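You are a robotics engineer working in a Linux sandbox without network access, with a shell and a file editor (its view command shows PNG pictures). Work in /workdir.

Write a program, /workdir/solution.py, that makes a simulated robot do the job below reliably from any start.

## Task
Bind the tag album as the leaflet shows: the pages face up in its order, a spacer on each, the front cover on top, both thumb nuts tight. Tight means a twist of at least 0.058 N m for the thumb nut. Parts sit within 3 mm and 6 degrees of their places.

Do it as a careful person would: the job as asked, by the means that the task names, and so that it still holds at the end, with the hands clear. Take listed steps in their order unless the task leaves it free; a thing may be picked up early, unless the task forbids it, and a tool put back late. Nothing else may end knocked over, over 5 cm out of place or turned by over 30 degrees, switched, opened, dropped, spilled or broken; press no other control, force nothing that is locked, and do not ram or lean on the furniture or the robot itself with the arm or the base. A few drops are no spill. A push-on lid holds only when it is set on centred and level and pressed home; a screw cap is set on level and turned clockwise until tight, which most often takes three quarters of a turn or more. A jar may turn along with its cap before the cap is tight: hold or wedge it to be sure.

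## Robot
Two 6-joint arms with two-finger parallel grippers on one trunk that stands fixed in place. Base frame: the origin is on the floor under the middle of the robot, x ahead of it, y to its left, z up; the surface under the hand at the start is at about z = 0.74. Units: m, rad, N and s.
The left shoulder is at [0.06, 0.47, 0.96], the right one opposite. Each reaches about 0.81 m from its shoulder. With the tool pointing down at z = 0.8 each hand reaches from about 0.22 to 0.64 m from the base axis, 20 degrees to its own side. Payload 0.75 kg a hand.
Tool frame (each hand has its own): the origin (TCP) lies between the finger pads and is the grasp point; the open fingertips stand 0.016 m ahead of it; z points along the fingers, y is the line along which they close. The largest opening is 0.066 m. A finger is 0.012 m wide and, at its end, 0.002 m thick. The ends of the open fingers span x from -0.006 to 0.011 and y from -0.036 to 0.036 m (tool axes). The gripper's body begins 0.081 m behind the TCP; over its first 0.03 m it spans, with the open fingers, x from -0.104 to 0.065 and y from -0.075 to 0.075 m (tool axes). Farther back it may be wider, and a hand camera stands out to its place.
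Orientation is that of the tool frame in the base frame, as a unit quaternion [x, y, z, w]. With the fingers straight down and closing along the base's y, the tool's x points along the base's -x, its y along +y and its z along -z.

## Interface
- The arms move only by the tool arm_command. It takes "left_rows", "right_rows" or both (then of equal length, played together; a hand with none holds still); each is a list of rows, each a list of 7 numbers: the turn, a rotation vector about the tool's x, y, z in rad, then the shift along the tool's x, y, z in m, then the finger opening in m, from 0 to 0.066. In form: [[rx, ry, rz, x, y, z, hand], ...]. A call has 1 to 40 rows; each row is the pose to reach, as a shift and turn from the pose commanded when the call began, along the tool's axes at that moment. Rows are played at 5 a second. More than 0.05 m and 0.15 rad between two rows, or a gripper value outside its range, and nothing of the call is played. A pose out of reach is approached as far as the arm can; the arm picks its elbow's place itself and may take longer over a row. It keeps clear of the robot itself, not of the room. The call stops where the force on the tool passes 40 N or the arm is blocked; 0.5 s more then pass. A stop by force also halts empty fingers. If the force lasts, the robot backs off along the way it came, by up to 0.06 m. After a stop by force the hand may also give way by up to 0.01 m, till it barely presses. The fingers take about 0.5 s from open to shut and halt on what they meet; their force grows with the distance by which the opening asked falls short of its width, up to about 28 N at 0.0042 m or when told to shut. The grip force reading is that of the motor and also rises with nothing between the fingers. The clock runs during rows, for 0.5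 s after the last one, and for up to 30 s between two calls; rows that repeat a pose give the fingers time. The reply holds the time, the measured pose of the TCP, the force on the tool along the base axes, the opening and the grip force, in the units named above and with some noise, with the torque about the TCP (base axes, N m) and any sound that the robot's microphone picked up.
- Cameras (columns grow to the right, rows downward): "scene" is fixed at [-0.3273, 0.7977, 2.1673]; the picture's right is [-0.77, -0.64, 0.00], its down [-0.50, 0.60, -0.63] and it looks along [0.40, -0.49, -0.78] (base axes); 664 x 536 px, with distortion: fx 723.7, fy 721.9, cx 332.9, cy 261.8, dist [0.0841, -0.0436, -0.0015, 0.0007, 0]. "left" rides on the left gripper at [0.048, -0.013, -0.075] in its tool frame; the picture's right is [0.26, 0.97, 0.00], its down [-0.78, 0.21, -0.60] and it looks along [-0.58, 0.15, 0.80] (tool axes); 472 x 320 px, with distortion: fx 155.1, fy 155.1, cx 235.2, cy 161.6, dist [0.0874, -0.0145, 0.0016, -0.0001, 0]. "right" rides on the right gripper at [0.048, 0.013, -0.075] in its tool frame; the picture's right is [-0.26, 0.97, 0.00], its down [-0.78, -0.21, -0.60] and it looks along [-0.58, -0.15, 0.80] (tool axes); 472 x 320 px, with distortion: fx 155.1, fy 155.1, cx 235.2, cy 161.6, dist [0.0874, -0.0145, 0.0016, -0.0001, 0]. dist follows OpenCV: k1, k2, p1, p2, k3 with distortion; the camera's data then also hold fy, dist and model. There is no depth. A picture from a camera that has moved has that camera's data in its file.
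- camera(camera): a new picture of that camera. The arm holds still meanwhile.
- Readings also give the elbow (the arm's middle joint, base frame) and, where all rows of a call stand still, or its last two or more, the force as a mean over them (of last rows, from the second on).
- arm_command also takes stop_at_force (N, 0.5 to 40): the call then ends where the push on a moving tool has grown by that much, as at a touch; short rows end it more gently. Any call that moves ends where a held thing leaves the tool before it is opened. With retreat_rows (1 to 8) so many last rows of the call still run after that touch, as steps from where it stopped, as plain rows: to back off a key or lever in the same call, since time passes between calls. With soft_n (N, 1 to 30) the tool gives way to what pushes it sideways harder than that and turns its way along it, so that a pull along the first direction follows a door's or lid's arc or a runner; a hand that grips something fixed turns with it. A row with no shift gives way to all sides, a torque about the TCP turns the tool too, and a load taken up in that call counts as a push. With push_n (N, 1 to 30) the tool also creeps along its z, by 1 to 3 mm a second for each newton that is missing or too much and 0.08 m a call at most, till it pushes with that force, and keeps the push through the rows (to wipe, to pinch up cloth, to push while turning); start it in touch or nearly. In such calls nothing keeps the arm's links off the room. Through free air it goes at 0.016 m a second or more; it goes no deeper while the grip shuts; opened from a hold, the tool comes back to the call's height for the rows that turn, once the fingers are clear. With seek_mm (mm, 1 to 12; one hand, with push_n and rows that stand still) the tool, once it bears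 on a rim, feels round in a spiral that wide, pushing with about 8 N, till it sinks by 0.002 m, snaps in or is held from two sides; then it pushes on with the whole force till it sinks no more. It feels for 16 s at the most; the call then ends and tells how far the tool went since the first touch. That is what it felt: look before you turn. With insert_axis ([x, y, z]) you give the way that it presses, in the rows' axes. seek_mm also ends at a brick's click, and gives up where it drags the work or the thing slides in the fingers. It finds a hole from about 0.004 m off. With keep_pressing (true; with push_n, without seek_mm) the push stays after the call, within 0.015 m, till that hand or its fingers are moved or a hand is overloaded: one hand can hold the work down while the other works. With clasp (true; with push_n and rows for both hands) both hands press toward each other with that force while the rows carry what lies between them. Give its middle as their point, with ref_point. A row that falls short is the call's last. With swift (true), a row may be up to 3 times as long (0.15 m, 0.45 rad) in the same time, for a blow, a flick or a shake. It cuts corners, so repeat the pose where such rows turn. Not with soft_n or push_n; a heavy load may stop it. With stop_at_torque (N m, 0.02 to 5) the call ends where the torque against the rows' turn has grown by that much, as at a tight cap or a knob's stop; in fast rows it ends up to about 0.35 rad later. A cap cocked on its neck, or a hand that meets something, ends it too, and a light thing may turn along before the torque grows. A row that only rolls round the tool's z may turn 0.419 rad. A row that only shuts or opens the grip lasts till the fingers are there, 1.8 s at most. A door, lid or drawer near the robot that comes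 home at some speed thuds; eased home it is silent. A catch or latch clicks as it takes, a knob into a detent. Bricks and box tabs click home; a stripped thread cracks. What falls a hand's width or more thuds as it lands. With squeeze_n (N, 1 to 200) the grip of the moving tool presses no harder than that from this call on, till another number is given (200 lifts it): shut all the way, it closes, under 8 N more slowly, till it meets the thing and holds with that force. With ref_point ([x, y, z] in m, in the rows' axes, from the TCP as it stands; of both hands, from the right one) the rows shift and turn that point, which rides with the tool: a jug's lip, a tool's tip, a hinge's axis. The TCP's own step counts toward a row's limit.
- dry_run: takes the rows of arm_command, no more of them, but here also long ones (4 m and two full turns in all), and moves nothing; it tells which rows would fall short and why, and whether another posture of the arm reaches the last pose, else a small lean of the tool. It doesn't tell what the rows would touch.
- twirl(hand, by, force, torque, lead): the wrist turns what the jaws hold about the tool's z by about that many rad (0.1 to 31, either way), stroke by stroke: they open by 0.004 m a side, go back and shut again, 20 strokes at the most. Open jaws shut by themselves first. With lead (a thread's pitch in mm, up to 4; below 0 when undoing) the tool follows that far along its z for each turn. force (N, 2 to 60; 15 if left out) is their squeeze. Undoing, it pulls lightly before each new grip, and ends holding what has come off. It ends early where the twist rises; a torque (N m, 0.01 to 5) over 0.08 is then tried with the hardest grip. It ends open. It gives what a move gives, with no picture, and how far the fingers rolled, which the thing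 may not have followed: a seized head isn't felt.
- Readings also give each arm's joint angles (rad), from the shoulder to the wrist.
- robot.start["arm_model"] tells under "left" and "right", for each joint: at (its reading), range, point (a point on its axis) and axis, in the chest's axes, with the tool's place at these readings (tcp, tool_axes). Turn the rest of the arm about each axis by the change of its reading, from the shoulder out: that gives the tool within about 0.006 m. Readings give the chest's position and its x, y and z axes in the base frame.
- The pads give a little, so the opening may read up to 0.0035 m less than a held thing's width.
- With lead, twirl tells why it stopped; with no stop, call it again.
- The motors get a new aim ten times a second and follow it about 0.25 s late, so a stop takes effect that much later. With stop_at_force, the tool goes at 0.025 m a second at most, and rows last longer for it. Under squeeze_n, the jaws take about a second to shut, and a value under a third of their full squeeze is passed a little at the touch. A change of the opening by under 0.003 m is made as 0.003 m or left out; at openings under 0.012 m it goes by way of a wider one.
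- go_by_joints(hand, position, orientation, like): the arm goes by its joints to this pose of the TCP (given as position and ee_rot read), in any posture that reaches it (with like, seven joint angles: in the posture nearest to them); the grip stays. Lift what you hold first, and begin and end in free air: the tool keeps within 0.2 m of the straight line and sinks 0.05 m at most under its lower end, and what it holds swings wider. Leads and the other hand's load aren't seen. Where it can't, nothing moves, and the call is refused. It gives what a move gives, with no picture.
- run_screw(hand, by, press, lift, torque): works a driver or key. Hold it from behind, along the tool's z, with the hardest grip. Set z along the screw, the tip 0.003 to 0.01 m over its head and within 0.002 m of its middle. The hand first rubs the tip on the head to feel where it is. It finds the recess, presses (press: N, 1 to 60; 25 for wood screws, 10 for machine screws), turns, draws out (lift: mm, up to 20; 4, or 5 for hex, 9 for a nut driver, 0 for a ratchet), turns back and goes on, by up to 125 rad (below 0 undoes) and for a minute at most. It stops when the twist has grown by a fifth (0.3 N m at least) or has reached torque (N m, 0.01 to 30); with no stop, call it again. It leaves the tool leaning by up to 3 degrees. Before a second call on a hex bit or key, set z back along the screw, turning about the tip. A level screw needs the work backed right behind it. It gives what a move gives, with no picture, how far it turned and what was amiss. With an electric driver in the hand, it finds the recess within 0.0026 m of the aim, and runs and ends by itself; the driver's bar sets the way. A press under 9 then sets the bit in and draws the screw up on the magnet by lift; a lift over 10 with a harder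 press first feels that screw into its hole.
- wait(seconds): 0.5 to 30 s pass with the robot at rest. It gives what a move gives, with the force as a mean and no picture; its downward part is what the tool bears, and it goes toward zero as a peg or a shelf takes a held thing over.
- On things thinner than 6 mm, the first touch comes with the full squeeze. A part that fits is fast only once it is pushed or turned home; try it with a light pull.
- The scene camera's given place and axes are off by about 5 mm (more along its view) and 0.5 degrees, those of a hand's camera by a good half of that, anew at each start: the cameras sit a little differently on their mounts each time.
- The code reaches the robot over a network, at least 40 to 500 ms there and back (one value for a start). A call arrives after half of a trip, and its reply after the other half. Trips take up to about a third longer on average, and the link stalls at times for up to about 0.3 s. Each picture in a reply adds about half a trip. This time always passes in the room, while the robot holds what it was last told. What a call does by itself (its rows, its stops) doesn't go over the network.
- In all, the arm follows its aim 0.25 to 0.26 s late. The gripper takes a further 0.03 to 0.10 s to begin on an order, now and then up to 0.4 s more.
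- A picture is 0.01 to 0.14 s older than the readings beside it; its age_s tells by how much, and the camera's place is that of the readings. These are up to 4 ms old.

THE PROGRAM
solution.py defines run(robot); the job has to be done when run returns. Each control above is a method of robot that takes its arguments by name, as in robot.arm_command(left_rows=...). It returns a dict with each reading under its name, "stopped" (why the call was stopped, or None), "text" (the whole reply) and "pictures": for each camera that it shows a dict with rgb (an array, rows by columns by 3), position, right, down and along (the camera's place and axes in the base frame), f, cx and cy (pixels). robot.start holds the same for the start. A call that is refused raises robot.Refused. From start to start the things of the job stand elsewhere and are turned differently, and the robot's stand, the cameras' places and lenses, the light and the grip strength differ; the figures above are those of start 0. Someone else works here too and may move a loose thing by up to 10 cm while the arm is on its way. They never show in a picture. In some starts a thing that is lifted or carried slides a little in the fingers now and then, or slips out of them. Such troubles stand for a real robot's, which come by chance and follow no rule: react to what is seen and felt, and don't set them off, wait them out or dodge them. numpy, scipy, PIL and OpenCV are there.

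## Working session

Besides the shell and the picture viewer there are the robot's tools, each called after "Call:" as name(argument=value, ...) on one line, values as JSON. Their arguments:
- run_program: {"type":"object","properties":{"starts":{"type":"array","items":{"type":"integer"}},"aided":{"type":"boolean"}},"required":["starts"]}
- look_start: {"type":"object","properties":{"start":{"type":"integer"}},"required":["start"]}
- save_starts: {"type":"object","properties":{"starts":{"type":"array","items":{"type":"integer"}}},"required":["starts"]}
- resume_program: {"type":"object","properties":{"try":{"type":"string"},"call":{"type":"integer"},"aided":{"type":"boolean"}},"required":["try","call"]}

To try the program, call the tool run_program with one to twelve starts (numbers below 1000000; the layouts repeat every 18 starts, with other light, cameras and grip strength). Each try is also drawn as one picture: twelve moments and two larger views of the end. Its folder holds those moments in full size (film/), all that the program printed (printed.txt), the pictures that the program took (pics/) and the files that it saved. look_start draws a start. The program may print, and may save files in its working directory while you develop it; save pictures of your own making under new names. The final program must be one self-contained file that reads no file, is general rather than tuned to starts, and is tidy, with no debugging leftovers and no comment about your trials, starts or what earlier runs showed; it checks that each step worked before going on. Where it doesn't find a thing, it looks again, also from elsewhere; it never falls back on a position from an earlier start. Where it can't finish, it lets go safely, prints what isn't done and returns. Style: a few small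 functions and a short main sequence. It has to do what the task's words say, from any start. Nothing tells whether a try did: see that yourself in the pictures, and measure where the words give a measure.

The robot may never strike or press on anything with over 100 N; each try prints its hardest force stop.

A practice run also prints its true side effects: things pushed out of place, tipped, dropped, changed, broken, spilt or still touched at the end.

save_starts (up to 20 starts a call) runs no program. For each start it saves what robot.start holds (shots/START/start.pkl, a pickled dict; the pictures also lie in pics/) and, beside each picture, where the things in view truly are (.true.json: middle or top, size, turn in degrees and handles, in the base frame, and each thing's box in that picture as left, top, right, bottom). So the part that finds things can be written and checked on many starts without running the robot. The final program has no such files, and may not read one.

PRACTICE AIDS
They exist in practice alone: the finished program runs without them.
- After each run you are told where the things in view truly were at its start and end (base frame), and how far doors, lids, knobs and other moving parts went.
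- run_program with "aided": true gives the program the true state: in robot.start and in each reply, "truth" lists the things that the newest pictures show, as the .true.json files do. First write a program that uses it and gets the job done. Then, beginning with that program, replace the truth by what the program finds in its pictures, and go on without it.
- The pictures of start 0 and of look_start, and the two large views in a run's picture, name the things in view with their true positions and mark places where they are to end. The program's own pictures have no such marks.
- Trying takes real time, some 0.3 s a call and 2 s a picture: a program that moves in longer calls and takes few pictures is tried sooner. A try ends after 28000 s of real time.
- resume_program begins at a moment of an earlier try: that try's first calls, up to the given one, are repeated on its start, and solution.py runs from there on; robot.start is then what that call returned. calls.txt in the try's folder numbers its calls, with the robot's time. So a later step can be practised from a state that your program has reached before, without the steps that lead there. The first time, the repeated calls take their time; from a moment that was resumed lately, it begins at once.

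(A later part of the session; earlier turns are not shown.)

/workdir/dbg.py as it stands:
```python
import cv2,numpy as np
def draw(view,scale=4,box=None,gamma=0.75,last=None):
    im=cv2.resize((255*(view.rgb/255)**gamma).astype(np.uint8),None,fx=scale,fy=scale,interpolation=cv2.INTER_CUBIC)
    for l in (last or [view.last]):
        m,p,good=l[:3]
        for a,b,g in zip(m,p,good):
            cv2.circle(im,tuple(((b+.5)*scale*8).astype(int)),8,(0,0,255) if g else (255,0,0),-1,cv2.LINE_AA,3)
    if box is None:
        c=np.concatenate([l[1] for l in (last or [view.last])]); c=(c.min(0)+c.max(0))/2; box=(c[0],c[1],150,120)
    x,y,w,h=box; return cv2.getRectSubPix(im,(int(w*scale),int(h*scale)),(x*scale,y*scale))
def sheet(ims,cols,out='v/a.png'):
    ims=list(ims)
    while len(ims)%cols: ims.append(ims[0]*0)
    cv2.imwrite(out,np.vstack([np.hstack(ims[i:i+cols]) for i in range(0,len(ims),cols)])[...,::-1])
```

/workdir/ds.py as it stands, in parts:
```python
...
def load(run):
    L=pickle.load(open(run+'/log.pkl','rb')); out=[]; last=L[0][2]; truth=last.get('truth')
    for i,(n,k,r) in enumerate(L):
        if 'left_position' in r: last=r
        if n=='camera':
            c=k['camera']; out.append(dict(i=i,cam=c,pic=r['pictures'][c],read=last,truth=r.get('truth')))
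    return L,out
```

```bash
cd /workdir && cat src/h_bind.py src/m_dbg.py; cat ev.sh tv.sh fv.py t33.py
```

```text
# ---------------------------------------------------------------- binding

FENCE = hold_at(0.125, -0.003, -0.5, 0.42, -0.009)
STROKE = np.pi / 2


def roles(world, T):
    """The hand on the side of the album's free end, and the other one."""
    return world.arms if heading(T) > 0 else world.arms[::-1]


def on_nut(T, y, turn):
    """Tool pose round a nut, turned from the middle of a stroke, where the fingers stand clear of the other post."""
    return hold_at(0, 0.043, turn - np.sign(heading(T)) * np.pi / 2, y=y, pad=MM)


def handy(world, T, lean=0.15):
    """Whether both hands, leaning by no more than that, can work on an album that lies at this pose."""
    helper, worker = roles(world, T)
    jobs = [(helper, FENCE), (helper, hold_at(0, 0.003, 0, lean)), (worker, hold_at(0.025 + ASIDE, 0.003, 0, -lean))]
    jobs += [(worker, tool) for y in (-0.02, 0.02) for tool in (hold_at(0, 0.04, 0, y=y), on_nut(T, y, 0))]
    return all(reaches(arm, T @ tool) for arm, tool in jobs)


def work_site(world):
    """The handy place that the album is most easily brought to."""
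    album = world.album
    for lean in (0, 0.15):
        sites = []
        for side in (1, -1):
            free = spots(world, album, side * np.arange(0.7, 1.8, 0.2), (0.3, -0.02 * side, 1.5 * side))
            sites += islice((spot for spot in islice(free, 100)
                             if all(handy(world, pose((0.005, y, 0)) @ spot, lean) for y in (-0.005, 0.005))), 1)
        if sites:
            return max(sites, key=lambda site: abs(np.sin(heading(site))) + 0.1 * (heading(site) > 0))
    raise Trouble("there is no room to work on the album")


def lay_out(world):
    """Brings the album to where both hands can work on it."""
    album = world.album
    for _ in range(5):
        if album.pose is None:
            find(world, album)
        if handy(world, album.pose):
            return
        site = work_site(world)
        note('site', twist(site))
        arm, _ = fetch(world, album, site, False)
        set_down(world, arm, album, site)
        if not look(world, arm, album):
            find(world, album)
    raise Trouble("the album cannot be brought within reach")


def aim_at_posts(world, arm, thing, seat):
    """Holds a thing beside the posts and measures both in one picture. Tells whether both are there."""
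    for _ in range(4):
        before = world.album.pose
        aim = aside(before @ up(0.008) @ seat @ inv(arm.held()))
        if arm.eased(aim) is None:
            return False
        if norm(arm.hand()[:2, 3] - aim[:2, 3]) > 0.03:
            arm.move(up(0.015) @ aim)
        arm.move(aim, pace=0.01)
        view = world.view(arm)
        if not (in_hand(arm, view, thing) and world.see_album(arm, view)):
            return False
        note('album moved', twist(inv(before) @ world.album.pose) * 1e3)
        if norm(twist(inv(aim) @ arm.hand())[:3]) + norm(twist(inv(before) @ world.album.pose)[:3]) < 0.006:
            break
    return True


def lower(world, arm, thing, goal):
    """Takes a held part from above the posts' tips down to its rest. Tells whether it got there."""
    top, doubt = world.stack[-1], 0.0025 if thing.shape in (SPACER, NUT) else 0.0012
    tips = -carry(inv(arm.held()), TIPS)[2] - thing.shape.thick
    gap = POST - top.height - max(0.5 * MM, tips + 0.002 - SPACER.thick * (top.shape is SPACER))
    gap = 0.0065 if thing.shape is NUT else gap
    arm.move(up(0.01) @ goal @ inv(arm.held()), pace=0.01)
    for depth in np.unique(np.minimum(gap, (0.003, 0.008, 0.017))):
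        held = arm.held()
        arm.glide(goal, held, depth, 1.1 * MM)
        if not in_hand(arm, world.view(arm), thing):
            return False
        note('depth', depth * 1e3, arm.miss(goal, arm.held()) * 1e3, twist(inv(held) @ arm.held()) * 1e3)
        if arm.miss(goal, arm.held())[2] > doubt - depth or norm(twist(inv(held) @ arm.held())[3:]) > 0.4:
            return False
    for depth in np.linspace(depth, gap, 1 + int(np.ceil((gap - depth) / 0.016)))[1:]:
        arm.move(up(-depth) @ goal @ inv(arm.held()), pace=0.004)
    note('low', gap * 1e3, arm.miss(goal, arm.held()) * 1e3)
    return arm.miss(goal, arm.held())[2] < 0.005 - gap


def thread(world, arm, thing, seat):
    """Puts a held part over the posts and lowers it. Tells whether it is on them."""
    for _ in range(6):
        if not aim_at_posts(world, arm, thing, seat):
            return False
        goal = world.album.pose @ seat
        if lower(world, arm, thing, goal):
            return True
        arm.move(up(0.012 - arm.miss(goal, arm.held())[2]) @ arm.hand(), pace=0.004)
    return False


def put_on(world, thing, y, height):
    """Fetches a part and leaves it on the posts. If that fails, it goes back and the album is sought anew."""
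    for _ in range(5):
        arm, turn = fetch(world, thing, world.album.pose @ pose((0, y, height)), True)
        if thread(world, arm, thing, pose((0, y, POST + thing.shape.thick)) @ turn):
            let_go(arm, 0.027 if thing.shape is NUT else OPEN)
            return arm
        note('NOT THREADED', thing.name)
        set_down(world, arm, *arm.taken)
        find(world, world.album)
        lay_out(world)
    raise Trouble(f"the {thing.name} does not go on")


def inspect(world, arm):
    """Looks at the album from where the hand is, and if need be from over its spine. Tells whether it is as expected."""
    for x, z in ((None, None), (0.03, 0.1), (0.05, 0.075)):
        tool = arm.hand() if x is None else world.album.pose @ hold_at(x, z)
        if arm.plan(tool) is not None:
            arm.move(tool)
            if look(world, arm, world.album):
                return True
    return False


def add_layer(world, thing):
    album = world.album
    for _ in range(3):
        lay_out(world)
        height = world.stack[-1].height + thing.shape.thick
        arm = put_on(world, thing, 0, height)
        thing.base, thing.height = album, height
        world.stack.append(thing)
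        if inspect(world, arm):
            return
        note('NOT SEATED', thing.name)
        thing.base, thing.height = world.stack.pop(), 0.0
    raise Trouble(f"the {thing.name} does not lie on the stack")


# ---------------------------------------------------------------- the nuts

TIGHT = 0.13  # as read: the 0.058 N m asked for, the wrist's own friction and a margin


def fence(world, arm):
    """Stands a finger on the table beside the album's free end, so that the album cannot turn along with a nut."""
    album = world.album
    make_way(world, arm)
    arm.grip = OPEN
    arm.move(album.pose @ hold_at(0.075, 0.075, -0.5, 0.25))
    if not look(world, arm, album):
        return False
    for height in (0.06, 0.014):
        arm.move(up(height) @ album.pose @ FENCE)
    arm.glide(album.pose, inv(FENCE), MM)
    arm.relax()
    note('fence', arm.miss(album.pose, inv(FENCE)) * 1e3)
    return arm.miss(album.pose, inv(FENCE))[2] < 0.004


def roll(arm, angle, step, shift=(0, 0, 0), **options):
    return arm.command([(0, 0, a, *shift) for a in np.linspace(0, angle, 2 + int(abs(angle) / step))], **options)


def resists(arm):
    """Turns a little further after a stop. Tells whether the twist grows to that of a tight nut."""
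    for _ in range(4):
        roll(arm, 0.09, 0.05)
        note('proof', arm.reading('ft_torque'), arm.width * 1e3)
        if arm.reading("ft_torque")[2] > TIGHT:
            return True
    return False


def screw_down(arm, start):
    """Turns the nut between the fingers stroke by stroke. Tells whether it has become tight."""
    for k in range(45):
        back = twist(inv(arm.hand()) @ start)
        roll(arm, back[5], 0.4, 0.4 * back[:3])
        arm.fingers_to(0.0, 20)
        gripped = 0.0145 < arm.width < 0.02
        note('stroke', k, back[:3] * 1e3, arm.width * 1e3)
        tight = gripped and roll(arm, STROKE, 0.14, stop_at_torque=0.07) and resists(arm)
        arm.fingers_to(0.027)
        if tight or not gripped:
            return bool(tight)
    return False


def tighten(world, y):
    """One hand keeps the album from turning while the other screws down the nut on a post."""
    album, tight = world.album, False
    helper, worker = roles(world, album.pose)
    if fence(world, helper):
        worker.grip = 0.027
        if close_in(world, worker, album, on_nut(album.pose, y, -np.sign(heading(album.pose)) * STROKE / 2), (0.06, 0.022)):
            worker.relax()
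            tight = screw_down(worker, album.pose @ on_nut(album.pose, y, STROKE / 2))
        rise(worker, 0.86)
        helper.move(pose(carry(flat(yaw=heading(album.pose)), np.array([0.02, -0.008, 0.02]))) @ helper.hand())
    park(helper)
    return tight


def capped(world, y):
    """Whether a nut is seen on a post. The album is sought anew if it has been moved."""
    for _ in range(3):
        worker = roles(world, world.album.pose)[1]
        make_way(world, worker)
        worker.grip = OPEN
        worker.move(world.album.pose @ hold_at(0.02, 0.1))
        view = world.view(worker)
        if world.see_album(worker, view):
            T = worker.before() @ world.album.pose @ pose((0, y, POST + 0.009))
            score = match([(view, T)], NUT, "yellow", 0.006, 0)[1]
            note('capped', score)
            return score > 0.3
        find(world, world.album)
        lay_out(world)
    raise Trouble("the album does not look as it should")


def fasten(world, nut):
    y = world.bare[0]
    for _ in range(5):
        if y in world.bare:
            put_on(world, nut, y, POST + 0.007)
            world.bare.remove(y)
        tight = tighten(world, y)
        if not capped(world, y):
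            world.bare.insert(0, y)
        elif tight:
            return
    raise Trouble("a thumb nut is not tight")


def withdraw(world):
    """Puts back whatever is still held and takes both hands clear."""
    for arm in world.arms:
        if arm.load is not None:
            set_down(world, arm, *arm.taken)
        arm.fingers_to(OPEN)
        park(arm)


TRACE = []
def note(*a):
    f = lambda x: round(float(x), 2) if isinstance(x, (float, np.floating)) else np.round(x, 2 if np.abs(x).max() < 3.2 else 1).tolist() if isinstance(x, np.ndarray) else x
    TRACE.append(' '.join(str(f(x)) for x in a))
def dbg(tag, world, view):
    if world is not None:
        l = world.last
        note('  see', tag, np.array(world.score), l and l[0] and l[0][3], l and l[0] and twist(inv(l[1]) @ l[0][0]) * 1e3)
    FITS.append((tag, view.shot['rgb'], getattr(view, 'last', None), len(TRACE)))
FITS = []
#!/bin/sh
# ev.sh RUN: notable events only
grep -nE "plan|NOT|find|STOPPED|SNAP|capped|proof|fence|set down|Trouble|site" runs/$1/trace.txt | sed 's/, /,/g; s/stopped in row//; s/; the commanded.*//; s/ clock.*//' | cut -c1-110 | tr '\n' '|' | sed 's/plan //g; s/ False|/|/g'; echo
#!/bin/sh
# tv.sh RUN FROM TO [all]: compact trace
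python3 - "$@" <<'P'
import sys,re
run,lo,hi=sys.argv[1],int(sys.argv[2]),int(sys.argv[3]); al=len(sys.argv)>4
L=open(f'/workdir/runs/{run}/trace.txt').read().split('\n')
if lo<0: lo+=len(L)
g=''
for i,l in enumerate(L,1):
    if not lo<=i<=hi: continue
    l=re.sub(r'(\d\.\d)\d+(?=[,\]])',r'\1',l.replace(', ',',')) if 'TRUTH' not in l and 'site' not in l and 'plan' not in l else l.replace(', ',',')
    if 'glide' in l: g+=' '+l[10:].rsplit(',',1)[0]; continue
    if g: print('   g',g); g=''
    if l.startswith('  see') and not al: continue
    print(i,l[:190])
P
"""fv.py run first last [tagfilter]: draws logged fits"""
import sys,pickle,cv2,numpy as np
from dbg import sheet
F=pickle.load(open(f'runs/{sys.argv[1]}/fits.pkl','rb'))
lo,hi=int(sys.argv[2]),int(sys.argv[3]); tags=sys.argv[4].split(',') if len(sys.argv)>4 and sys.argv[4] else None
w=int(sys.argv[5]) if len(sys.argv)>5 else 150; sc=480/w; ims=[]
for tag,rgb,last,n in F:
    if not lo<=n<=hi or tags and not any(t in tag for t in tags): continue
    im=cv2.resize((255*(np.asarray(rgb)/255)**0.75).astype(np.uint8),None,fx=sc,fy=sc,interpolation=cv2.INTER_CUBIC); c=(236,120)
    if last is not None:
        for b,g in zip(last[1],last[2]): cv2.circle(im,tuple(((b+.5)*sc*8).astype(int)),8,(0,0,255) if g else (255,0,0),-1,cv2.LINE_AA,3)
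        c=(last[1].min(0)+last[1].max(0))/2
    im=cv2.getRectSubPix(im,(480,400),(c[0]*sc,c[1]*sc)); cv2.putText(im,f'{n} {tag}',(4,18),0,0.6,(0,255,0),2); ims.append(im)
print(len(ims)); ims=ims[:int(sys.argv[6]) if len(sys.argv)>6 else 8]; sheet(ims,4 if len(ims)>6 else min(3,len(ims)))
# summary of thread attempts
import sys,re
for run in sys.argv[1:]:
    out=''; 
    for l in open(f'runs/{run}/trace.txt'):
        if l.startswith('plan'): out+='\n'+' '.join(l.split()[1:3])[:12]+' '+re.search(r'\] (\S+)',l).group(1)[:1]+': '
        if l.startswith('depth'): 
            v=[float(x) for x in re.findall(r'-?\d+\.\d+',l)]; out+='%.0f'%v[3]+'(%.1f,%.0f) '%(v[7],v[9])
        if l.startswith('low'): out+='OK '
        if l.startswith('find'): out+='F'+l.split()[-2][0]+' '
        if 'STOPPED' in l: out+='STOP '
    print(run,out)
```

```bash
cd /workdir && for k in 1 9 0; do ./ev.sh 034_start$k; done; ./tv.sh 034_start1 -130 100000 all | cut -c1-170 | head -90
```

```text
1:SNAP survey log 28|2:site [0.3,0.0,0.74,0.0,0.0,1.3]|3:back cover left 0.04 [0.0,0.0,3.14]|32:set down back cover True|35:SNAP laid log 58|37:pink page left 0.06 [0.0,0.0,0.0]|51:find pink page True 0.84|52:pink page left 0.06 [0.0,0.0,0.0]|104:SNAP 0 log 127|106:spacer left 0.06 [0.0,0.3,0.0]|149:SNAP 1 log 169|151:yellow page right 0.06 [0.0,0.0,0.0]|192:SNAP 2 log 211|194:spacer left 0.06 [0.0,0.3,0.0]|196:find spacer True 0.34|197:spacer right 0.06 [0.0,0.15,0.0]|242:SNAP 3 log 264|244:green page left 0.06 [0.0,0.0,0.0]|290:SNAP 4 log 311|292:spacer right 0.06 [0.0,0.45,0.0]|294:find spacer True 0.47|295:find spacer False 0.3|296:find spacer False 0.3|297:find spacer False 0.3|298:find spacer False 0.3|299:find spacer False 0.3|300:find spacer True 0.37|301:spacer right 0.06 [-0.7,0.0,3.06]|303:find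 spacer True 0.31|304:spacer right 0.06 [0.0,0.45,0.0]|450:SNAP 5 log 456|452:blue page right 0.06 [0.0,0.0,0.0]|527:SNAP 6 log 520|529:spacer left 0.06 [0.0,0.3,0.0]|712:NOT THREADED spacer|721:set down spacer True|722:find blue page False 0.3|723:find blue page False 0.3|724:find blue page False 0.3|725:find blue page False 0.3|726:find blue page False 0.3|727:find blue page False 0.3|728:find blue page False 0.3|729:find blue page False 0.3|730:find blue page False 0.3|731:find blue page False 0.3|732:find blue page False 0.3|733:find blue page False 0.3|741:    find(world,world.album)|743:  File "/workdir/lib.py",line 693,in find|744:    raise Trouble(f"the {thing.name} is nowhere to be seen")|745:lib.Trouble: the blue page is nowhere to be seen|
1:SNAP survey log 28|2:site [0.29,-0.06,0.74,0.0,0.0,1.5]|3:back cover right 0.01 [0.0,0.0,0.0]|28:set down back cover True|31:SNAP laid log 54|33:pink page left 0.06 [0.0,0.0,0.0]|74:SNAP 0 log 96|76:spacer left 0.06 [0.0,0.3,0.0]|118:SNAP 1 log 137|120:yellow page right 0.06 [0.0,0.0,0.0]|212:SNAP 2 log 218|214:spacer right 0.06 [0.0,0.3,0.0]|257:SNAP 3 log 260|259:green page left 0.06 [0.0,0.0,0.0]|301:SNAP 4 log 303|303:spacer left 0.06 [0.0,0.3,0.0]|349:SNAP 5 log 347|351:blue page right 0.06 [0.0,0.0,0.0]|401:SNAP 6 log 397|403:spacer left 0.06 [0.0,0.3,0.0]|447:SNAP 7 log 440|449:purple page left 0.06 [0.0,0.0,0.0]|492:SNAP 8 log 482|494:spacer right 0.06 [0.0,0.3,0.0]|541:SNAP 9 log 528|543:front cover right 0.06 [0.0,0.0,0.0]|585:SNAP 10 log 568|587:thumb nut right 0.02 [0.0,0.0,0.0]|627:fence [-0.2,-1.3,9.0,2.7]|630:capped 0.73|637:fence [0.2,-0.9,8.2,1.2]|640:capped 0.6|649:fence [0.7,-1.1,6.7,4.5]|652:capped 0.77|661:fence [0.7,-0.6,7.0,5.5]|664:capped 0.78|671:fence [0.2,-1.3,8.9,7.5]|674:capped 0.74|680:    raise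 Trouble("a thumb nut is not tight")|681:lib.Trouble: a thumb nut is not tight|
1:SNAP survey log 28|2:site [0.35,-0.02,0.74,0.0,0.0,1.5]|3:back cover left 0.01 [0.04,-0.15,0.52] [0.42,0.09,0.74,0.0,0.0,0.05]|29:set down back cover True|30:back cover left 0.04 [0.0,0.0,3.14]|56:set down back cover True|59:SNAP laid log 82|61:pink page left 0.06 [0.0,0.0,0.0]|106:SNAP 0 log 126|108:spacer right 0.06 [0.0,0.3,0.0]|159:SNAP 1 log 178|161:yellow page right 0.06 [0.0,0.0,0.0]|202:SNAP 2 log 219|204:spacer left 0.06 [0.0,0.3,0.0]|248:SNAP 3 log 263|250:green page left 0.06 [0.0,0.0,0.0]|293:SNAP 4 log 307|295:spacer left 0.06 [0.0,0.3,0.0]|339:SNAP 5 log 348|341:blue page right 0.06 [0.0,0.0,0.0]|383:SNAP 6 log 390|385:spacer right 0.06 [0.0,0.3,0.0]|431:SNAP 7 log 433|433:purple page left 0.06 [0.0,0.0,0.0]|477:SNAP 8 log 477|479:spacer left 0.06 [0.0,0.3,0.0]|574:SNAP 9 log 558|576:front cover right 0.06 [0.0,0.0,0.0]|619:SNAP 10 log 600|621:thumb nut right 0.02 [0.0,0.0,0.0]|663:fence [-0.2,0.3,-2.2,-3.2]|708:STOPPED 769  4 (right hand): the torque grew by the amount asked|709:proof [-0.24,0.13,0.07] 16.6|710:proof [0.15,-0.09,0.12] 16.9|711:proof [0.09,-0.07,0.14] 16.9|714:capped 0.84|715:SNAP 12 log 779|717:thumb nut right 0.02 [0.0,-0.15,0.0] [0.42,-0.1,0.75,0.0,0.0,0.0]|739:set down thumb nut True|740:thumb nut right 0.02 [0.0,0.0,0.0]|783:fence [1.9,-0.3,-1.0,4.9]|811:find front cover False 0.3|812:find front cover False 0.3|813:find front cover False 0.3|814:find front cover False 0.3|815:find front cover False 0.3|816:find front cover False 0.3|817:find front cover False 0.3|818:find front cover False 0.3|819:find front cover False 0.3|820:find front cover False 0.3|821:find front cover False 0.3|822:find front cover False 0.3|828:    if not capped(world,y):|830:  File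 "/workdir/lib.py",line 1143,in capped|831:    find(world,world.album)|833:  File "/workdir/lib.py",line 693,in find|834:    raise Trouble(f"the {thing.name} is nowhere to be seen")|835:lib.Trouble: the front cover is nowhere to be seen|
617 depth 8.0 [0.4,-0.1,-9.9,-1.8] [0.3,-0.0,-0.0,8.9,69.9,-1.0]
   g  0.4,-0.1,-9.9 0.6,-0.5,-11.8 -0.4,0.2,-14.3 0.6,-0.7,-15.1 -0.5,0.3,-18.5
623 in hand spacer 0.78 [0.4,2.9,3.4,6.6,91.7,-5.3]
624 depth 17.0 [-1.0,0.4,-14.6,3.8] [-0.5,0.4,3.9,5.2,-2.2,1.3]
625 low 26.05 [0.3,-3.0,-16.3,-7.0]
626 in hand spacer 0.89 [-0.0,2.3,0.5,-5.9,-28.8,-4.2]
627   see top [0.7,0.5] 0.95 [-2.9,-2.1,0.7,-6.9,7.1,-4.1]
628   see posts [0.7,0.5] 0.66 [-0.1,0.5,-0.3,-0.2,-0.2,-15.2]
629 album moved [-2.7,-1.4,0.0,-0.1,0.0,-15.6]
630 in hand spacer 0.93 [0.4,2.4,-0.4,-3.2,66.0,-3.0]
631   see top [0.8,0.5] 0.93 [-1.4,-0.4,0.6,-8.9,7.8,11.8]
632   see posts [0.8,0.5] 0.52 [0.4,-1.1,-0.3,0.7,0.2,12.1]
633 album moved [-0.8,-1.3,0.0,-0.1,0.1,17.1]
   g  -0.2,1.0,5.6 1.8,-2.7,5.8 0.8,-2.3,5.1 0.6,1.4,1.0 -0.3,0.7,6.6 -0.8,-0.7,3.4 0.8,0.0,2.1 -0.5,0.8,-2.0 -0.9,-0.1,-3.9
643 in hand spacer 0.84 [0.1,2.2,-0.1,-7.5,6.1,-4.0]
644 depth 3.0 [-0.8,-0.6,-3.6,-4.5] [-0.3,-0.2,0.3,-4.2,-59.8,-1.2]
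   g  -0.8,-0.6,-3.6 -0.1,-0.6,-6.6 0.9,-1.1,-8.3
648 in hand spacer 0.88 [0.3,2.3,-0.0,-9.8,33.2,-2.6]
649 depth 8.0 [0.8,-1.0,-8.2,3.4] [0.1,0.1,0.1,-2.3,27.1,1.5]
   g  0.8,-1.0,-8.2 0.5,-0.2,-10.2 0.3,0.3,-12.5 -0.2,0.8,-16.8 0.6,-0.4,-18.6
655 in hand spacer 0.78 [0.3,2.8,2.3,-5.6,67.7,-4.6]
656 depth 17.0 [0.2,-0.4,-16.3,0.3] [0.0,0.5,2.3,4.1,34.5,-1.8]
657 low 26.2 [0.5,-2.7,-19.1,8.6]
658 in hand spacer 0.89 [0.2,2.6,-0.2,-8.1,-21.9,-2.5]
659   see top [0.7,0.5] 0.93 [-2.0,-1.9,0.3,-6.0,5.4,12.7]
660   see posts [0.7,0.5] 0.67 [0.3,1.0,-0.2,-1.0,-0.2,-5.6]
661 album moved [-1.4,-0.6,0.0,-0.1,0.0,0.8]
   g  -0.2,-0.1,8.5 0.3,-1.4,7.2 -0.4,-0.9,6.1 -0.2,-1.3,2.5 0.6,-0.5,2.2 0.8,0.4,0.3 -0.6,0.8,-2.7 0.6,-1.0,-3.3
670 in hand spacer 0.89 [0.3,2.2,-0.4,1.4,31.5,-4.7]
671 depth 3.0 [1.0,-1.0,-3.5,-3.9] [0.1,-0.3,-0.3,9.3,53.4,-2.0]
   g  1.0,-1.0,-3.5 0.3,-0.4,-5.3 -0.1,0.4,-7.6 -0.2,0.2,-9.7
676 in hand spacer 0.9 [0.1,2.6,0.5,6.2,-9.5,-3.5]
677 depth 8.0 [-0.6,0.1,-8.7,3.4] [-0.3,0.4,0.9,4.9,-41.0,1.3]
   g  -0.6,0.1,-8.7 0.3,-1.7,-10.3 -0.6,0.1,-11.8 -0.4,-0.2,-11.8 -0.0,-0.2,-17.6
683 in hand spacer 0.81 [0.1,3.4,5.1,-2.2,24.6,-3.7]
684 depth 17.0 [-0.7,0.1,-13.1,-1.9] [0.1,0.8,4.5,-8.4,34.0,-0.3]
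685 in hand spacer 0.9 [0.6,2.3,-0.7,-6.8,101.5,-3.0]
686   see top [0.8,0.5] 0.96 [0.8,-0.5,0.2,-8.7,4.5,7.3]
687   see posts [0.8,0.5] 0.7 [0.5,-0.3,0.1,1.0,1.2,3.8]
688 album moved [1.1,-0.5,0.0,-0.1,0.1,6.5]
   g  -0.4,0.9,8.2 1.3,-1.9,7.8 0.7,-1.1,5.5 0.2,-0.9,3.7 -0.3,0.1,0.3 -0.5,0.2,-2.7 -0.7,0.5,-4.4
696 in hand spacer 0.81 [0.3,2.1,-0.4,-10.4,46.8,-5.4]
697 depth 3.0 [-0.6,0.1,-4.1,-6.6] [-0.3,-0.2,0.3,-3.4,-54.7,-2.8]
   g  -0.6,0.1,-4.1 0.5,-0.5,-5.1 1.3,-1.5,-5.6 -0.8,0.7,-10.0
702 in hand spacer 0.88 [0.1,2.5,0.8,8.2,12.2,-1.4]
703 depth 8.0 [-1.2,0.4,-8.9,5.0] [-0.3,0.3,1.1,18.6,-34.6,4.2]
   g  -1.2,0.4,-8.9 -0.2,-0.5,-10.1 -1.1,0.3,-14.9 -0.2,-0.2,-16.1 -0.4,0.3,-18.1
709 in hand spacer 0.84 [-0.0,2.5,0.8,-7.5,-14.2,-2.9]
710 depth 17.0 [-0.5,0.2,-18.1,-6.2] [-0.1,0.0,-0.0,-15.7,-26.4,-1.4]
711 low 26.5 [1.6,-3.5,-18.4,7.2]
712 NOT THREADED spacer
713 in hand spacer 1.0 [0.4,2.3,-0.2,-2.6,32.3,-3.9]
   g  -0.9,0.2,10.2 -1.2,0.4,7.9 0.5,-1.3,5.9 1.1,-0.1,4.4 1.4,-0.8,2.0 0.8,-0.7,0.2 -0.5,-0.4,-1.1
721 set down spacer True
722 find blue page False 0.3
723 find blue page False 0.3
724 find blue page False 0.3
725 find blue page False 0.3
726 find blue page False 0.3
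727 find blue page False 0.3
728 find blue page False 0.3
729 find blue page False 0.3
730 find blue page False 0.3
731 find blue page False 0.3
732 find blue page False 0.3
733 find blue page False 0.3
734 Traceback (most recent call last):
735   File "solution.py",line 12,in run
736     add_layer(W,t); snap(W,i); tr(robot)
737     ~~~~~~~~~^^^^^
738   File "/workdir/lib.py",line 1055,in add_layer
739     arm = put_on(world,thing,0,height)
740   File "/workdir/lib.py",line 1034,in put_on
741     find(world,world.album)
742     ~~~~^^^^^^^^^^^^^^^^^^^^
743   File "/workdir/lib.py",line 693,in find
744     raise Trouble(f"the {thing.name} is nowhere to be seen")
745 lib.Trouble: the blue page is nowhere to be seen
746 
747 
```

```bash
cd /workdir && grep -n TRUTH runs/034_start1/trace.txt | tail -3 | cut -c1-700; ls runs/034_start1 runs/034_start1/film; python3 t33.py 034_start1; ./tv.sh 034_start1 290 312 all | cut -c1-170
```

```text
291:   TRUTH [(' cover', [0.298, 0.061, 0.767], 73.0, 0), ('m page', [0.299, 0.061, 0.747], 72.0, 0), ('spacer', [0.281, 0.007, 0.748], -108.0, 0), ('m page', [0.297, 0.061, 0.754], 74.0, 0), ('m page', [0.299, 0.061, 0.761], 72.0, 0), ('spacer', [0.281, 0.007, 0.755], -107.0, 0)]
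451:   TRUTH [(' cover', [0.3, 0.059, 0.767], 70.0, 0), ('m page', [0.302, 0.058, 0.747], 68.0, 0), ('spacer', [0.28, 0.006, 0.748], -112.0, 0), ('m page', [0.299, 0.058, 0.754], 70.0, 0), ('m page', [0.301, 0.058, 0.761], 69.0, 0), ('spacer', [0.279, 0.005, 0.763], 70.0, 0), ('spacer', [0.28, 0.006, 0.755], -110.0, 0)]
528:   TRUTH [(' cover', [0.297, 0.056, 0.767], 71.0, 0), ('m page', [0.299, 0.056, 0.747], 69.0, 0), ('spacer', [0.278, 0.003, 0.748], -111.0, 0), ('m page', [0.296, 0.056, 0.754], 71.0, 0), ('m page', [0.298, 0.055, 0.761], 70.0, 0), ('m page', [0.296, 0.056, 0.768], 71.0, 0), ('spacer', [0.279, 0.003, 0.755], -109.0, 0)]
runs/034_start1:
calls.txt
film
film.png
fits.pkl
log.pkl
pics
printed.txt
snap_0.pkl
snap_1.pkl
snap_2.pkl
snap_3.pkl
snap_4.pkl
snap_5.pkl
snap_6.pkl
snap_laid.pkl
snap_survey.pkl
solution.py
trace.txt

runs/034_start1/film:
00_0s.png
01_43s.png
02_107s.png
03_152s.png
04_221s.png
05_312s.png
06_487s.png
07_673s.png
08_881s.png
09_1031s.png
10_1206s.png
11_1404s.png
034_start1 
back cover F: 
pink page F: FT 
pink page F: -4(-0.0,2) -10(-0.0,-0) -17(0.1,3) OK 
spacer left F: -4(0.0,4) -9(-0.3,-4) -20(-0.7,100) OK 
yellow page F: -4(0.1,2) -9(-0.1,-2) -19(-0.1,1) OK 
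spacer left F: FT 
spacer right F: -4(0.1,-31) -8(0.1,-29) -18(0.2,-34) OK 
green page F: -4(0.2,8) -9(0.0,-1) -19(-0.1,-0) OK 
spacer right F: FT FF FF FF FF FF FT 
spacer right F: FT 
spacer right F: -5(0.1,8) -9(0.5,-34) -13(0.1,100) -4(-0.5,-0) -8(0.7,-11) -13(-1.4,44) -5(-0.8,92) -8(-0.1,-4) -12(0.7,42) -5(-0.1,24) -10(-0.3,17) -14(-0.5,-9) -4(-0.7,-50) -10(0.5,-34) -18(-0.6,92) OK 
blue page F: -4(0.2,7) -9(-0.0,-0) -16(2.6,100) -3(0.2,2) -9(-0.1,0) -17(2.5,103) OK 
spacer left F: -3(0.2,-29) -9(0.5,16) -17(0.9,11) OK -2(0.6,-8) -8(0.8,-49) -17(0.3,147) OK -5(-0.1,24) -10(-0.0,70) -15(3.9,-2) OK -4(0.3,-60) -8(0.1,27) -16(2.3,34) OK -4(-0.3,53) -9(0.9,-41) -13(4.5,34) -4(0.3,-55) -9(1.1,-35) -18(-0.0,-26) OK FF FF FF FF FF FF FF FF FF FF FF FF 
290 SNAP 4 log 311 clock None
291    TRUTH [(' cover',[0.298,0.061,0.767],73.0,0),('m page',[0.299,0.061,0.747],72.0,0),('spacer',[0.281,0.007,0.748],-108.0,0),('m page',[0.297,0.061,0.754],74.0,0),('
292 plan spacer right 0.06 [0.0,0.45,0.0] False
293   see spacer [1.0,0.0] None None
294 find spacer True 0.47
295 find spacer False 0.3
296 find spacer False 0.3
297 find spacer False 0.3
298 find spacer False 0.3
299 find spacer False 0.3
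300 find spacer True 0.37
301 plan spacer right 0.06 [-0.7,0.0,3.06] False
302   see spacer [1.0,0.0] None None
303 find spacer True 0.31
304 plan spacer right 0.06 [0.0,0.45,0.0] False
305   see spacer [1.0,0.6] 0.95 [1.0,0.2,3.0,-2.1,-7.9,-1.0]
306   see spacer [1.0,0.6] 0.92 [-0.2,0.6,0.3,3.4,-0.8,-3.7]
307   see spacer [1.0,0.5] 0.88 [-0.3,0.3,0.1,3.2,-6.5,1.5]
```

```bash
cd /workdir && python3 fv.py 034_start1 609 713 held,top 220 8
```

```text
21
```

View /workdir/v/a.png

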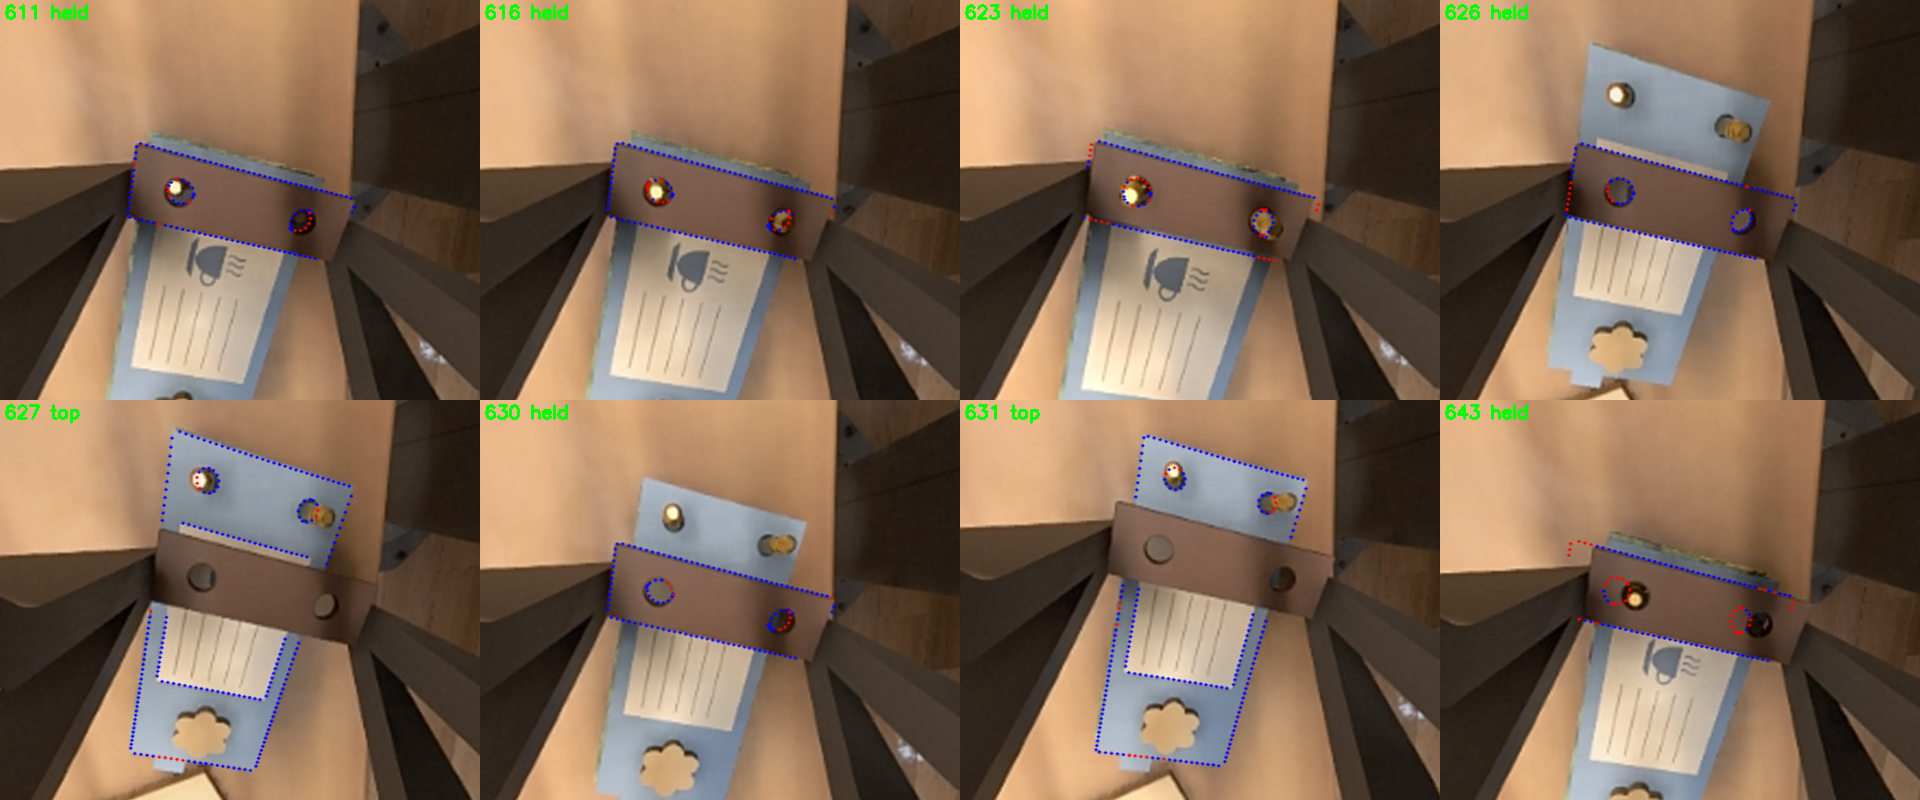

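View /workdir/runs/034_start1/film.png

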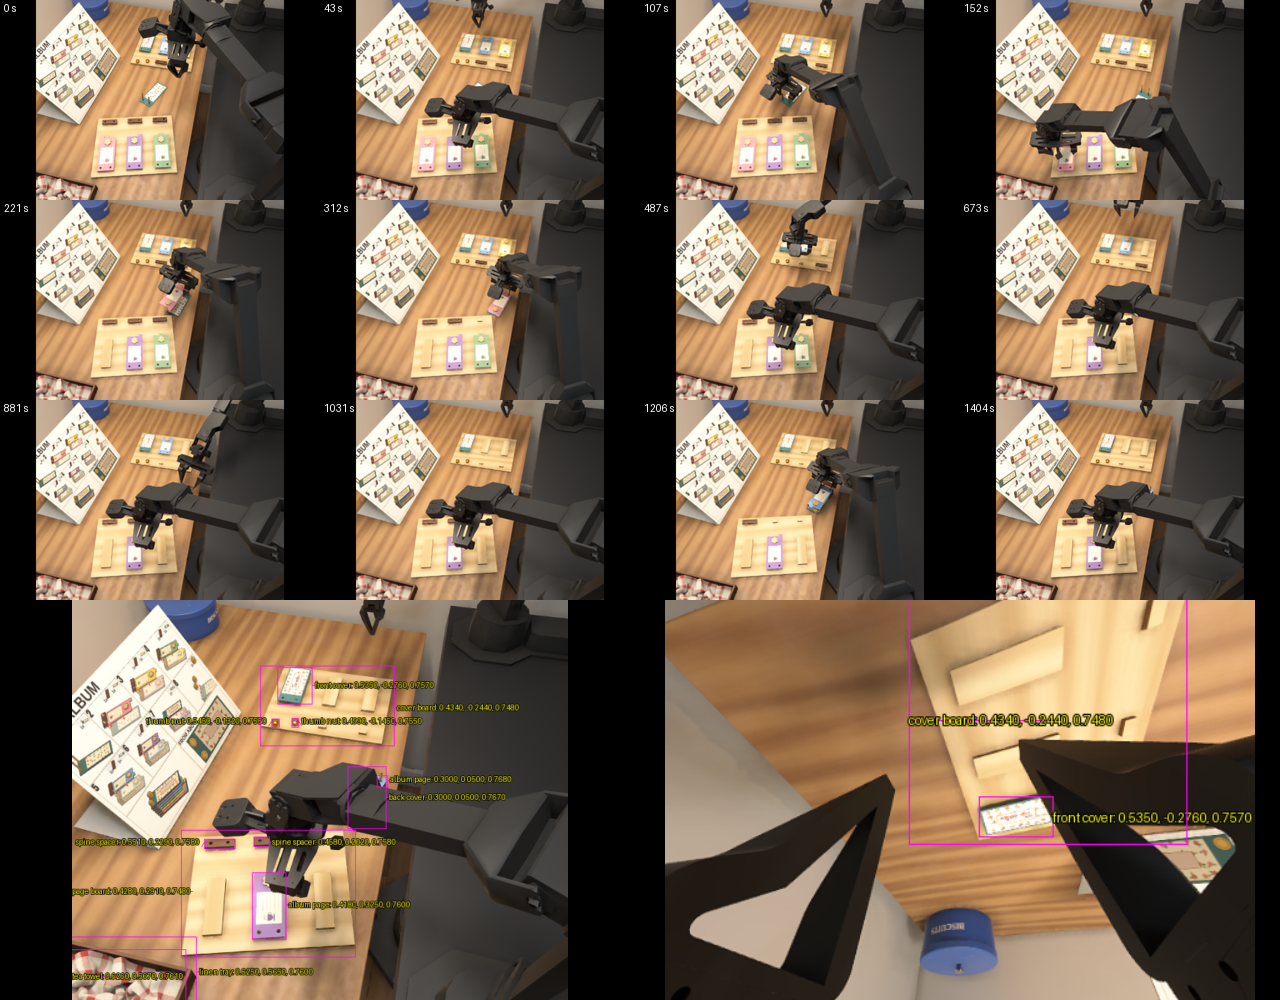

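```bash
cd /workdir && cat > t35.py <<'E'
import pickle,sys,numpy as np
run=sys.argv[1]; lo,hi=int(sys.argv[2]),int(sys.argv[3]); side=sys.argv[4]; names=sys.argv[5].split(',') if len(sys.argv)>5 else []
L=pickle.load(open(f'runs/{run}/log.pkl','rb'))
for i in range(lo,min(hi,len(L))):
    n,k,r=L[i]
    if n=='camera':
        T=r.get('truth') or []
        print(i,'cam',[(t['name'][-6:],t['centre'],t['yaw'],t['tilt']) for t in T if any(a in t['name'] for a in names) and abs(t['centre'][1])<0.13 and t['centre'][2]>float(sys.argv[6] if len(sys.argv)>6 else 0)])
    else:
        rows=k.get(side+'_rows'); 
        print(i,len(rows) if rows else '-',np.round(np.array(r[side+'_position'])*1e3,1),'F',r[side+'_wrist_force'],'T',r[side+'_ft_torque'],'w',r[side+'_width'],r.get('stopped') or '')
E
python3 t35.py 034_start1 560 600 left spacer,page 0.766
```

```text
560 4 [283.5  18.4 783.6] F [-0.5, 1.1, 3.1] T [0.21, 0.11, -0.08] w 0.0574 
561 cam [('spacer', [0.277, 0.003, 0.778], -110.0, 3), ('m page', [0.296, 0.056, 0.768], 71.0, 0)]
562 6 [284.3  15.6 781.4] F [1.1, -0.1, 14.9] T [0.38, 0.52, -0.14] w 0.0574 
563 16 [285.1  16.8 804.5] F [-0.1, -1.2, -4.2] T [-0.22, -0.12, 0.05] w 0.0574 
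564 7 [289.3  36.5 809.1] F [5.0, -8.0, -3.0] T [0.2, 0.14, -0.07] w 0.0574 
565 cam [('spacer', [0.284, 0.021, 0.804], -109.0, 3), ('m page', [0.297, 0.055, 0.768], 71.0, 0)]
566 8 [283.6  17.7 810.4] F [-3.4, 7.6, 0.1] T [-0.25, -0.07, 0.04] w 0.0574 
567 4 [282.9  17.8 808.4] F [-3.1, 6.8, 1.9] T [0.14, 0.17, -0.03] w 0.0574 
568 4 [284.5  15.4 808.2] F [-0.2, 0.6, 2.7] T [0.23, 0.13, -0.08] w 0.0574 
569 4 [283.4  16.4 805. ] F [-3.9, 5.4, 1.3] T [-0.22, -0.11, 0.04] w 0.0574 
570 4 [283.3  16.7 802.9] F [-2.2, 5.4, 2.1] T [0.0, 0.02, -0.02] w 0.0574 
571 4 [283.1  16.6 799.7] F [-3.7, 6.7, 1.8] T [-0.09, -0.08, -0.01] w 0.0574 
572 cam [('spacer', [0.277, 0.001, 0.794], -109.0, 3), ('m page', [0.296, 0.055, 0.768], 71.0, 0)]
573 4 [284.4  15.7 799. ] F [0.4, -0.3, 2.9] T [0.22, 0.09, -0.07] w 0.0574 
574 4 [284.1  16.9 796.8] F [-0.7, 0.4, 1.8] T [0.0, 0.0, 0.02] w 0.0574 
575 4 [282.9  18.1 793.2] F [-1.0, 3.7, 2.5] T [0.13, 0.14, -0.03] w 0.0574 
576 cam [('spacer', [0.277, 0.002, 0.787], -109.0, 4), ('m page', [0.296, 0.055, 0.768], 71.0, 0)]
577 4 [282.4  18.4 790.2] F [-3.7, 7.4, 3.3] T [0.11, 0.13, -0.03] w 0.0574 
578 4 [284.   16.2 786.9] F [-0.1, 0.2, 1.8] T [0.16, 0.13, -0.02] w 0.0574 
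579 4 [284.2  16.4 786. ] F [-2.6, 2.5, 2.0] T [-0.05, -0.1, 0.01] w 0.0574 
580 4 [284.1  17.  784.5] F [0.1, -0.1, 2.8] T [0.19, 0.09, -0.05] w 0.0574 
581 cam [('spacer', [0.278, 0.002, 0.779], -109.0, 4), ('m page', [0.296, 0.056, 0.768], 71.0, 0)]
582 6 [284.9  15.6 782.6] F [-4.5, 10.4, 9.4] T [-0.11, 0.21, -0.02] w 0.0574 
583 15 [284.3  15.8 807.6] F [-1.0, 0.9, -4.4] T [-0.25, -0.08, 0.02] w 0.0574 
584 7 [288.3  32.4 812.5] F [4.6, -9.4, -3.3] T [0.23, 0.13, -0.04] w 0.0574 
585 cam [('spacer', [0.282, 0.017, 0.806], -109.0, 8), ('m page', [0.296, 0.054, 0.768], 70.0, 0)]
586 6 [283.8  18.2 811.8] F [6.3, -7.9, -3.0] T [0.21, 0.14, -0.07] w 0.0574 
587 8 [281.3  18.9 804.5] F [0.0, 0.5, 2.7] T [0.19, 0.17, -0.1] w 0.0574 
588 4 [281.2  17.6 804. ] F [-2.1, 2.3, 1.8] T [0.1, 0.12, -0.03] w 0.0574 
589 4 [282.2  16.9 803.7] F [-0.9, 1.0, 2.4] T [0.19, 0.23, -0.05] w 0.0574 
590 4 [282.7  16.8 801.8] F [-1.6, 2.9, 2.5] T [0.15, 0.16, -0.03] w 0.0574 
591 4 [282.7  17.2 798.7] F [-3.6, 5.5, 0.9] T [-0.12, -0.18, 0.03] w 0.0574 
592 4 [282.3  17.5 796.6] F [-2.1, 4.7, 2.9] T [0.11, 0.11, -0.07] w 0.0574 
593 cam [('spacer', [0.277, 0.002, 0.792], -110.0, 1), ('m page', [0.296, 0.055, 0.768], 70.0, 0)]
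594 4 [283.1  16.6 794.6] F [-1.6, 1.8, 2.5] T [0.17, 0.18, -0.04] w 0.0574 
595 4 [283.2  16.6 791.8] F [-1.0, 2.8, 2.5] T [0.16, 0.17, -0.04] w 0.0574 
596 cam [('spacer', [0.278, 0.001, 0.787], -110.0, 1), ('m page', [0.296, 0.055, 0.768], 70.0, 0)]
597 4 [283.4  16.2 789.9] F [-0.4, 3.0, 2.9] T [0.2, 0.17, -0.05] w 0.0574 
598 4 [282.4  16.9 787.5] F [-0.7, 1.9, 3.3] T [0.13, 0.1, -0.05] w 0.0574 
599 4 [283.3  16.  786.6] F [1.8, -0.8, 3.3] T [0.17, 0.18, -0.04] w 0.0574 
```

```bash
cd /workdir && ./tv.sh 034_start1 529 600 | cut -c1-200; python3 t35.py 034_start1 524 560 left spacer 0.766 | cut -c1-150
```

```text
529 plan spacer left 0.06 [0.0,0.3,0.0] False
   g  -0.6,-1.1,12.9 0.8,1.8,10.5 0.7,0.4,8.8 -0.5,-0.6,6.1 -0.8,-0.7,4.1 -1.9,1.4,0.5
540 take spacer left [-1.1,-0.0,-1.1,-5.6,-8.8,-12.3]
541 width 57.4
542 in hand spacer 0.99 [0.4,2.3,-0.2,-1.1,34.9,-3.1]
543 in hand spacer 0.88 [0.4,2.2,-0.4,-2.4,38.5,-5.4]
546 album moved [1.0,0.2,0.0,-0.2,-0.1,-18.9]
   g  0.9,-0.3,11.4 1.4,-2.0,10.3 0.7,-1.4,7.7 -0.5,-0.0,5.5 -1.1,0.6,1.3 -1.2,0.2,0.8 0.3,-0.1,4.9 0.7,-1.7,3.9 -0.5,0.4,1.7 0.1,-0.3,-0.8 0.1,0.7,-3.7
558 in hand spacer 0.88 [0.2,2.3,-0.2,-7.9,9.4,-3.0]
559 depth 3.0 [-0.3,0.4,-3.4,-0.6] [-0.2,0.1,0.2,-5.5,-29.2,2.2]
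   g  -0.3,0.4,-3.4 -0.2,0.8,-6.9 0.7,-0.7,-7.9 -0.6,0.7,-9.5
564 in hand spacer 0.94 [0.2,2.6,0.3,5.4,25.7,-2.9]
565 depth 8.0 [-0.9,0.8,-9.1,0.2] [0.0,0.3,0.5,13.3,16.3,0.2]
   g  -0.9,0.8,-9.1 0.3,-0.8,-11.0 -0.2,-0.3,-13.2 -0.6,0.7,-15.8 -0.4,0.6,-18.4
571 in hand spacer 0.84 [0.2,2.7,1.2,-8.6,36.5,-4.5]
572 depth 17.0 [-0.6,0.6,-17.4,-4.5] [-0.0,0.1,0.9,-14.0,10.8,-1.8]
573 low 26.17 [0.6,-2.3,-19.3,3.8]
574 in hand spacer 0.94 [0.5,2.2,-0.9,4.0,40.5,-3.1]
577 album moved [-0.7,0.3,-0.0,-0.1,0.0,4.9]
   g  0.4,0.7,7.8 -0.3,0.8,5.7 1.5,-1.7,5.7 0.3,-0.6,2.3 0.2,-0.3,0.2 -0.0,-0.3,-3.1
584 in hand spacer 0.88 [0.3,2.4,-0.3,-7.3,32.0,-3.2]
585 depth 3.0 [-0.6,-0.6,-2.5,-3.3] [-0.3,0.3,0.6,-11.3,-8.5,-0.3]
   g  -0.6,-0.6,-2.5 0.9,-1.6,-3.2 0.5,-0.3,-5.5 -0.7,0.9,-9.2
590 in hand spacer 0.92 [-0.0,2.4,0.5,5.9,-16.9,-3.4]
591 depth 8.0 [-0.9,0.6,-8.4,1.3] [-0.3,0.0,0.8,13.2,-48.9,-0.2]
   g  -0.9,0.6,-8.4 -1.4,0.9,-11.5 0.3,-1.3,-14.7 0.5,-1.1,-15.6 0.4,-0.5,-17.2
597 in hand spacer 0.8 [0.7,2.4,0.8,-5.1,129.7,-8.1]
598 depth 17.0 [0.6,0.1,-16.8,-8.8] [0.7,-0.0,0.3,-11.2,146.6,-5.1]
599 low 26.5 [1.0,-1.2,-19.6,-1.0]
600 in hand spacer 0.95 [0.2,2.2,-0.3,1.1,0.3,-1.4]
524 cam []
525 7 [451.  208.7 792.1] F [2.1, -0.4, 3.1] T [0.11, 0.2, -0.09] w 0.0659 
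526 cam []
527 7 [448.9 206.4 775. ] F [-0.4, -0.4, 3.0] T [0.09, 0.21, -0.1] w 0.0659 
528 cam []
529 4 [450.2 209.2 772.6] F [0.4, -0.7, 2.9] T [0.06, 0.21, -0.12] w 0.0659 
530 4 [450.  207.8 770.9] F [1.8, -1.2, 3.0] T [0.07, 0.21, -0.13] w 0.0659 
531 4 [448.9 206.8 768.2] F [0.7, 0.5, 2.1] T [0.08, 0.3, -0.02] w 0.0659 
532 4 [448.6 206.7 766.2] F [1.8, -1.3, 2.6] T [0.11, 0.19, -0.12] w 0.0659 
533 4 [447.5 208.7 762.8] F [-4.5, 1.4, 4.1] T [0.02, 0.03, -0.09] w 0.0659 
534 cam []
535 3 [448.5 209.1 762.6] F [-3.6, 1.7, 5.3] T [0.05, 0.08, -0.07] w 0.0574 
536 11 [449.4 209.7 816.4] F [0.1, -0.8, -4.9] T [-0.1, -0.2, 0.09] w 0.0574 
537 cam []
538 16 [288.4  34.3 821.8] F [-5.6, 7.7, 1.9] T [-0.16, -0.13, 0.08] w 0.0574 
539 6 [285.5  32.9 809.1] F [1.1, -1.4, 2.9] T [0.25, 0.11, -0.07] w 0.0574 
540 cam [('spacer', [0.28, 0.017, 0.804], -108.0, 2)]
541 6 [284.1  17.5 813.5] F [-4.0, 7.9, 1.0] T [-0.19, -0.13, 0.03] w 0.0574 
542 4 [284.6  15.8 812.3] F [-1.4, 2.0, 3.5] T [0.18, 0.19, -0.02] w 0.0574 
543 4 [283.9  16.4 809.8] F [-1.1, 2.4, 1.9] T [-0.08, -0.03, 0.01] w 0.0574 
544 4 [282.8  17.7 807.8] F [-1.0, 2.6, 2.1] T [-0.13, 0.03, 0.0] w 0.0574 
545 4 [282.2  18.3 803.7] F [-3.3, 4.9, 2.7] T [0.05, 0.08, 0.0] w 0.0574 
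546 4 [282.1  17.9 803.2] F [-2.8, 5.6, 2.2] T [0.13, 0.05, -0.07] w 0.0574 
547 7 [283.6  17.6 807.1] F [2.0, -3.5, -4.4] T [-0.19, -0.1, 0.08] w 0.0574 
548 7 [283.9  16.1 806.1] F [-0.4, 1.3, 2.7] T [0.21, 0.1, -0.07] w 0.0574 
549 4 [282.8  18.1 804.1] F [-3.1, 3.9, 1.0] T [-0.16, -0.06, 0.03] w 0.0574 
550 4 [283.4  17.4 801.5] F [-1.3, 1.3, 3.9] T [0.18, 0.2, -0.03] w 0.0574 
551 4 [283.4  18.3 798.8] F [-2.7, 2.7, 2.8] T [0.14, 0.04, -0.1] w 0.0574 
552 cam [('spacer', [0.278, 0.003, 0.793], -110.0, 3)]
553 4 [283.5  18.7 795.4] F [-2.8, 4.9, 1.9] T [-0.03, -0.06, 0.03] w 0.0574 
554 4 [284.3  17.2 794.3] F [0.9, -1.1, 2.9] T [0.2, 0.2, -0.02] w 0.0574 
555 4 [283.1  18.6 792.8] F [-1.5, 1.3, 2.2] T [0.07, 0.05, -0.02] w 0.0574 
556 cam [('spacer', [0.277, 0.003, 0.787], -110.0, 3)]
557 4 [284.2  17.  790.8] F [-0.1, 0.1, 3.1] T [0.18, 0.16, -0.03] w 0.0574 
558 4 [283.7  17.5 788.6] F [-0.2, 0.7, 2.7] T [0.23, 0.09, -0.05] w 0.0574 
559 4 [283.3  18.5 786.1] F [-0.5, 1.1, 3.6] T [0.25, 0.14, -0.02] w 0.0574 
```

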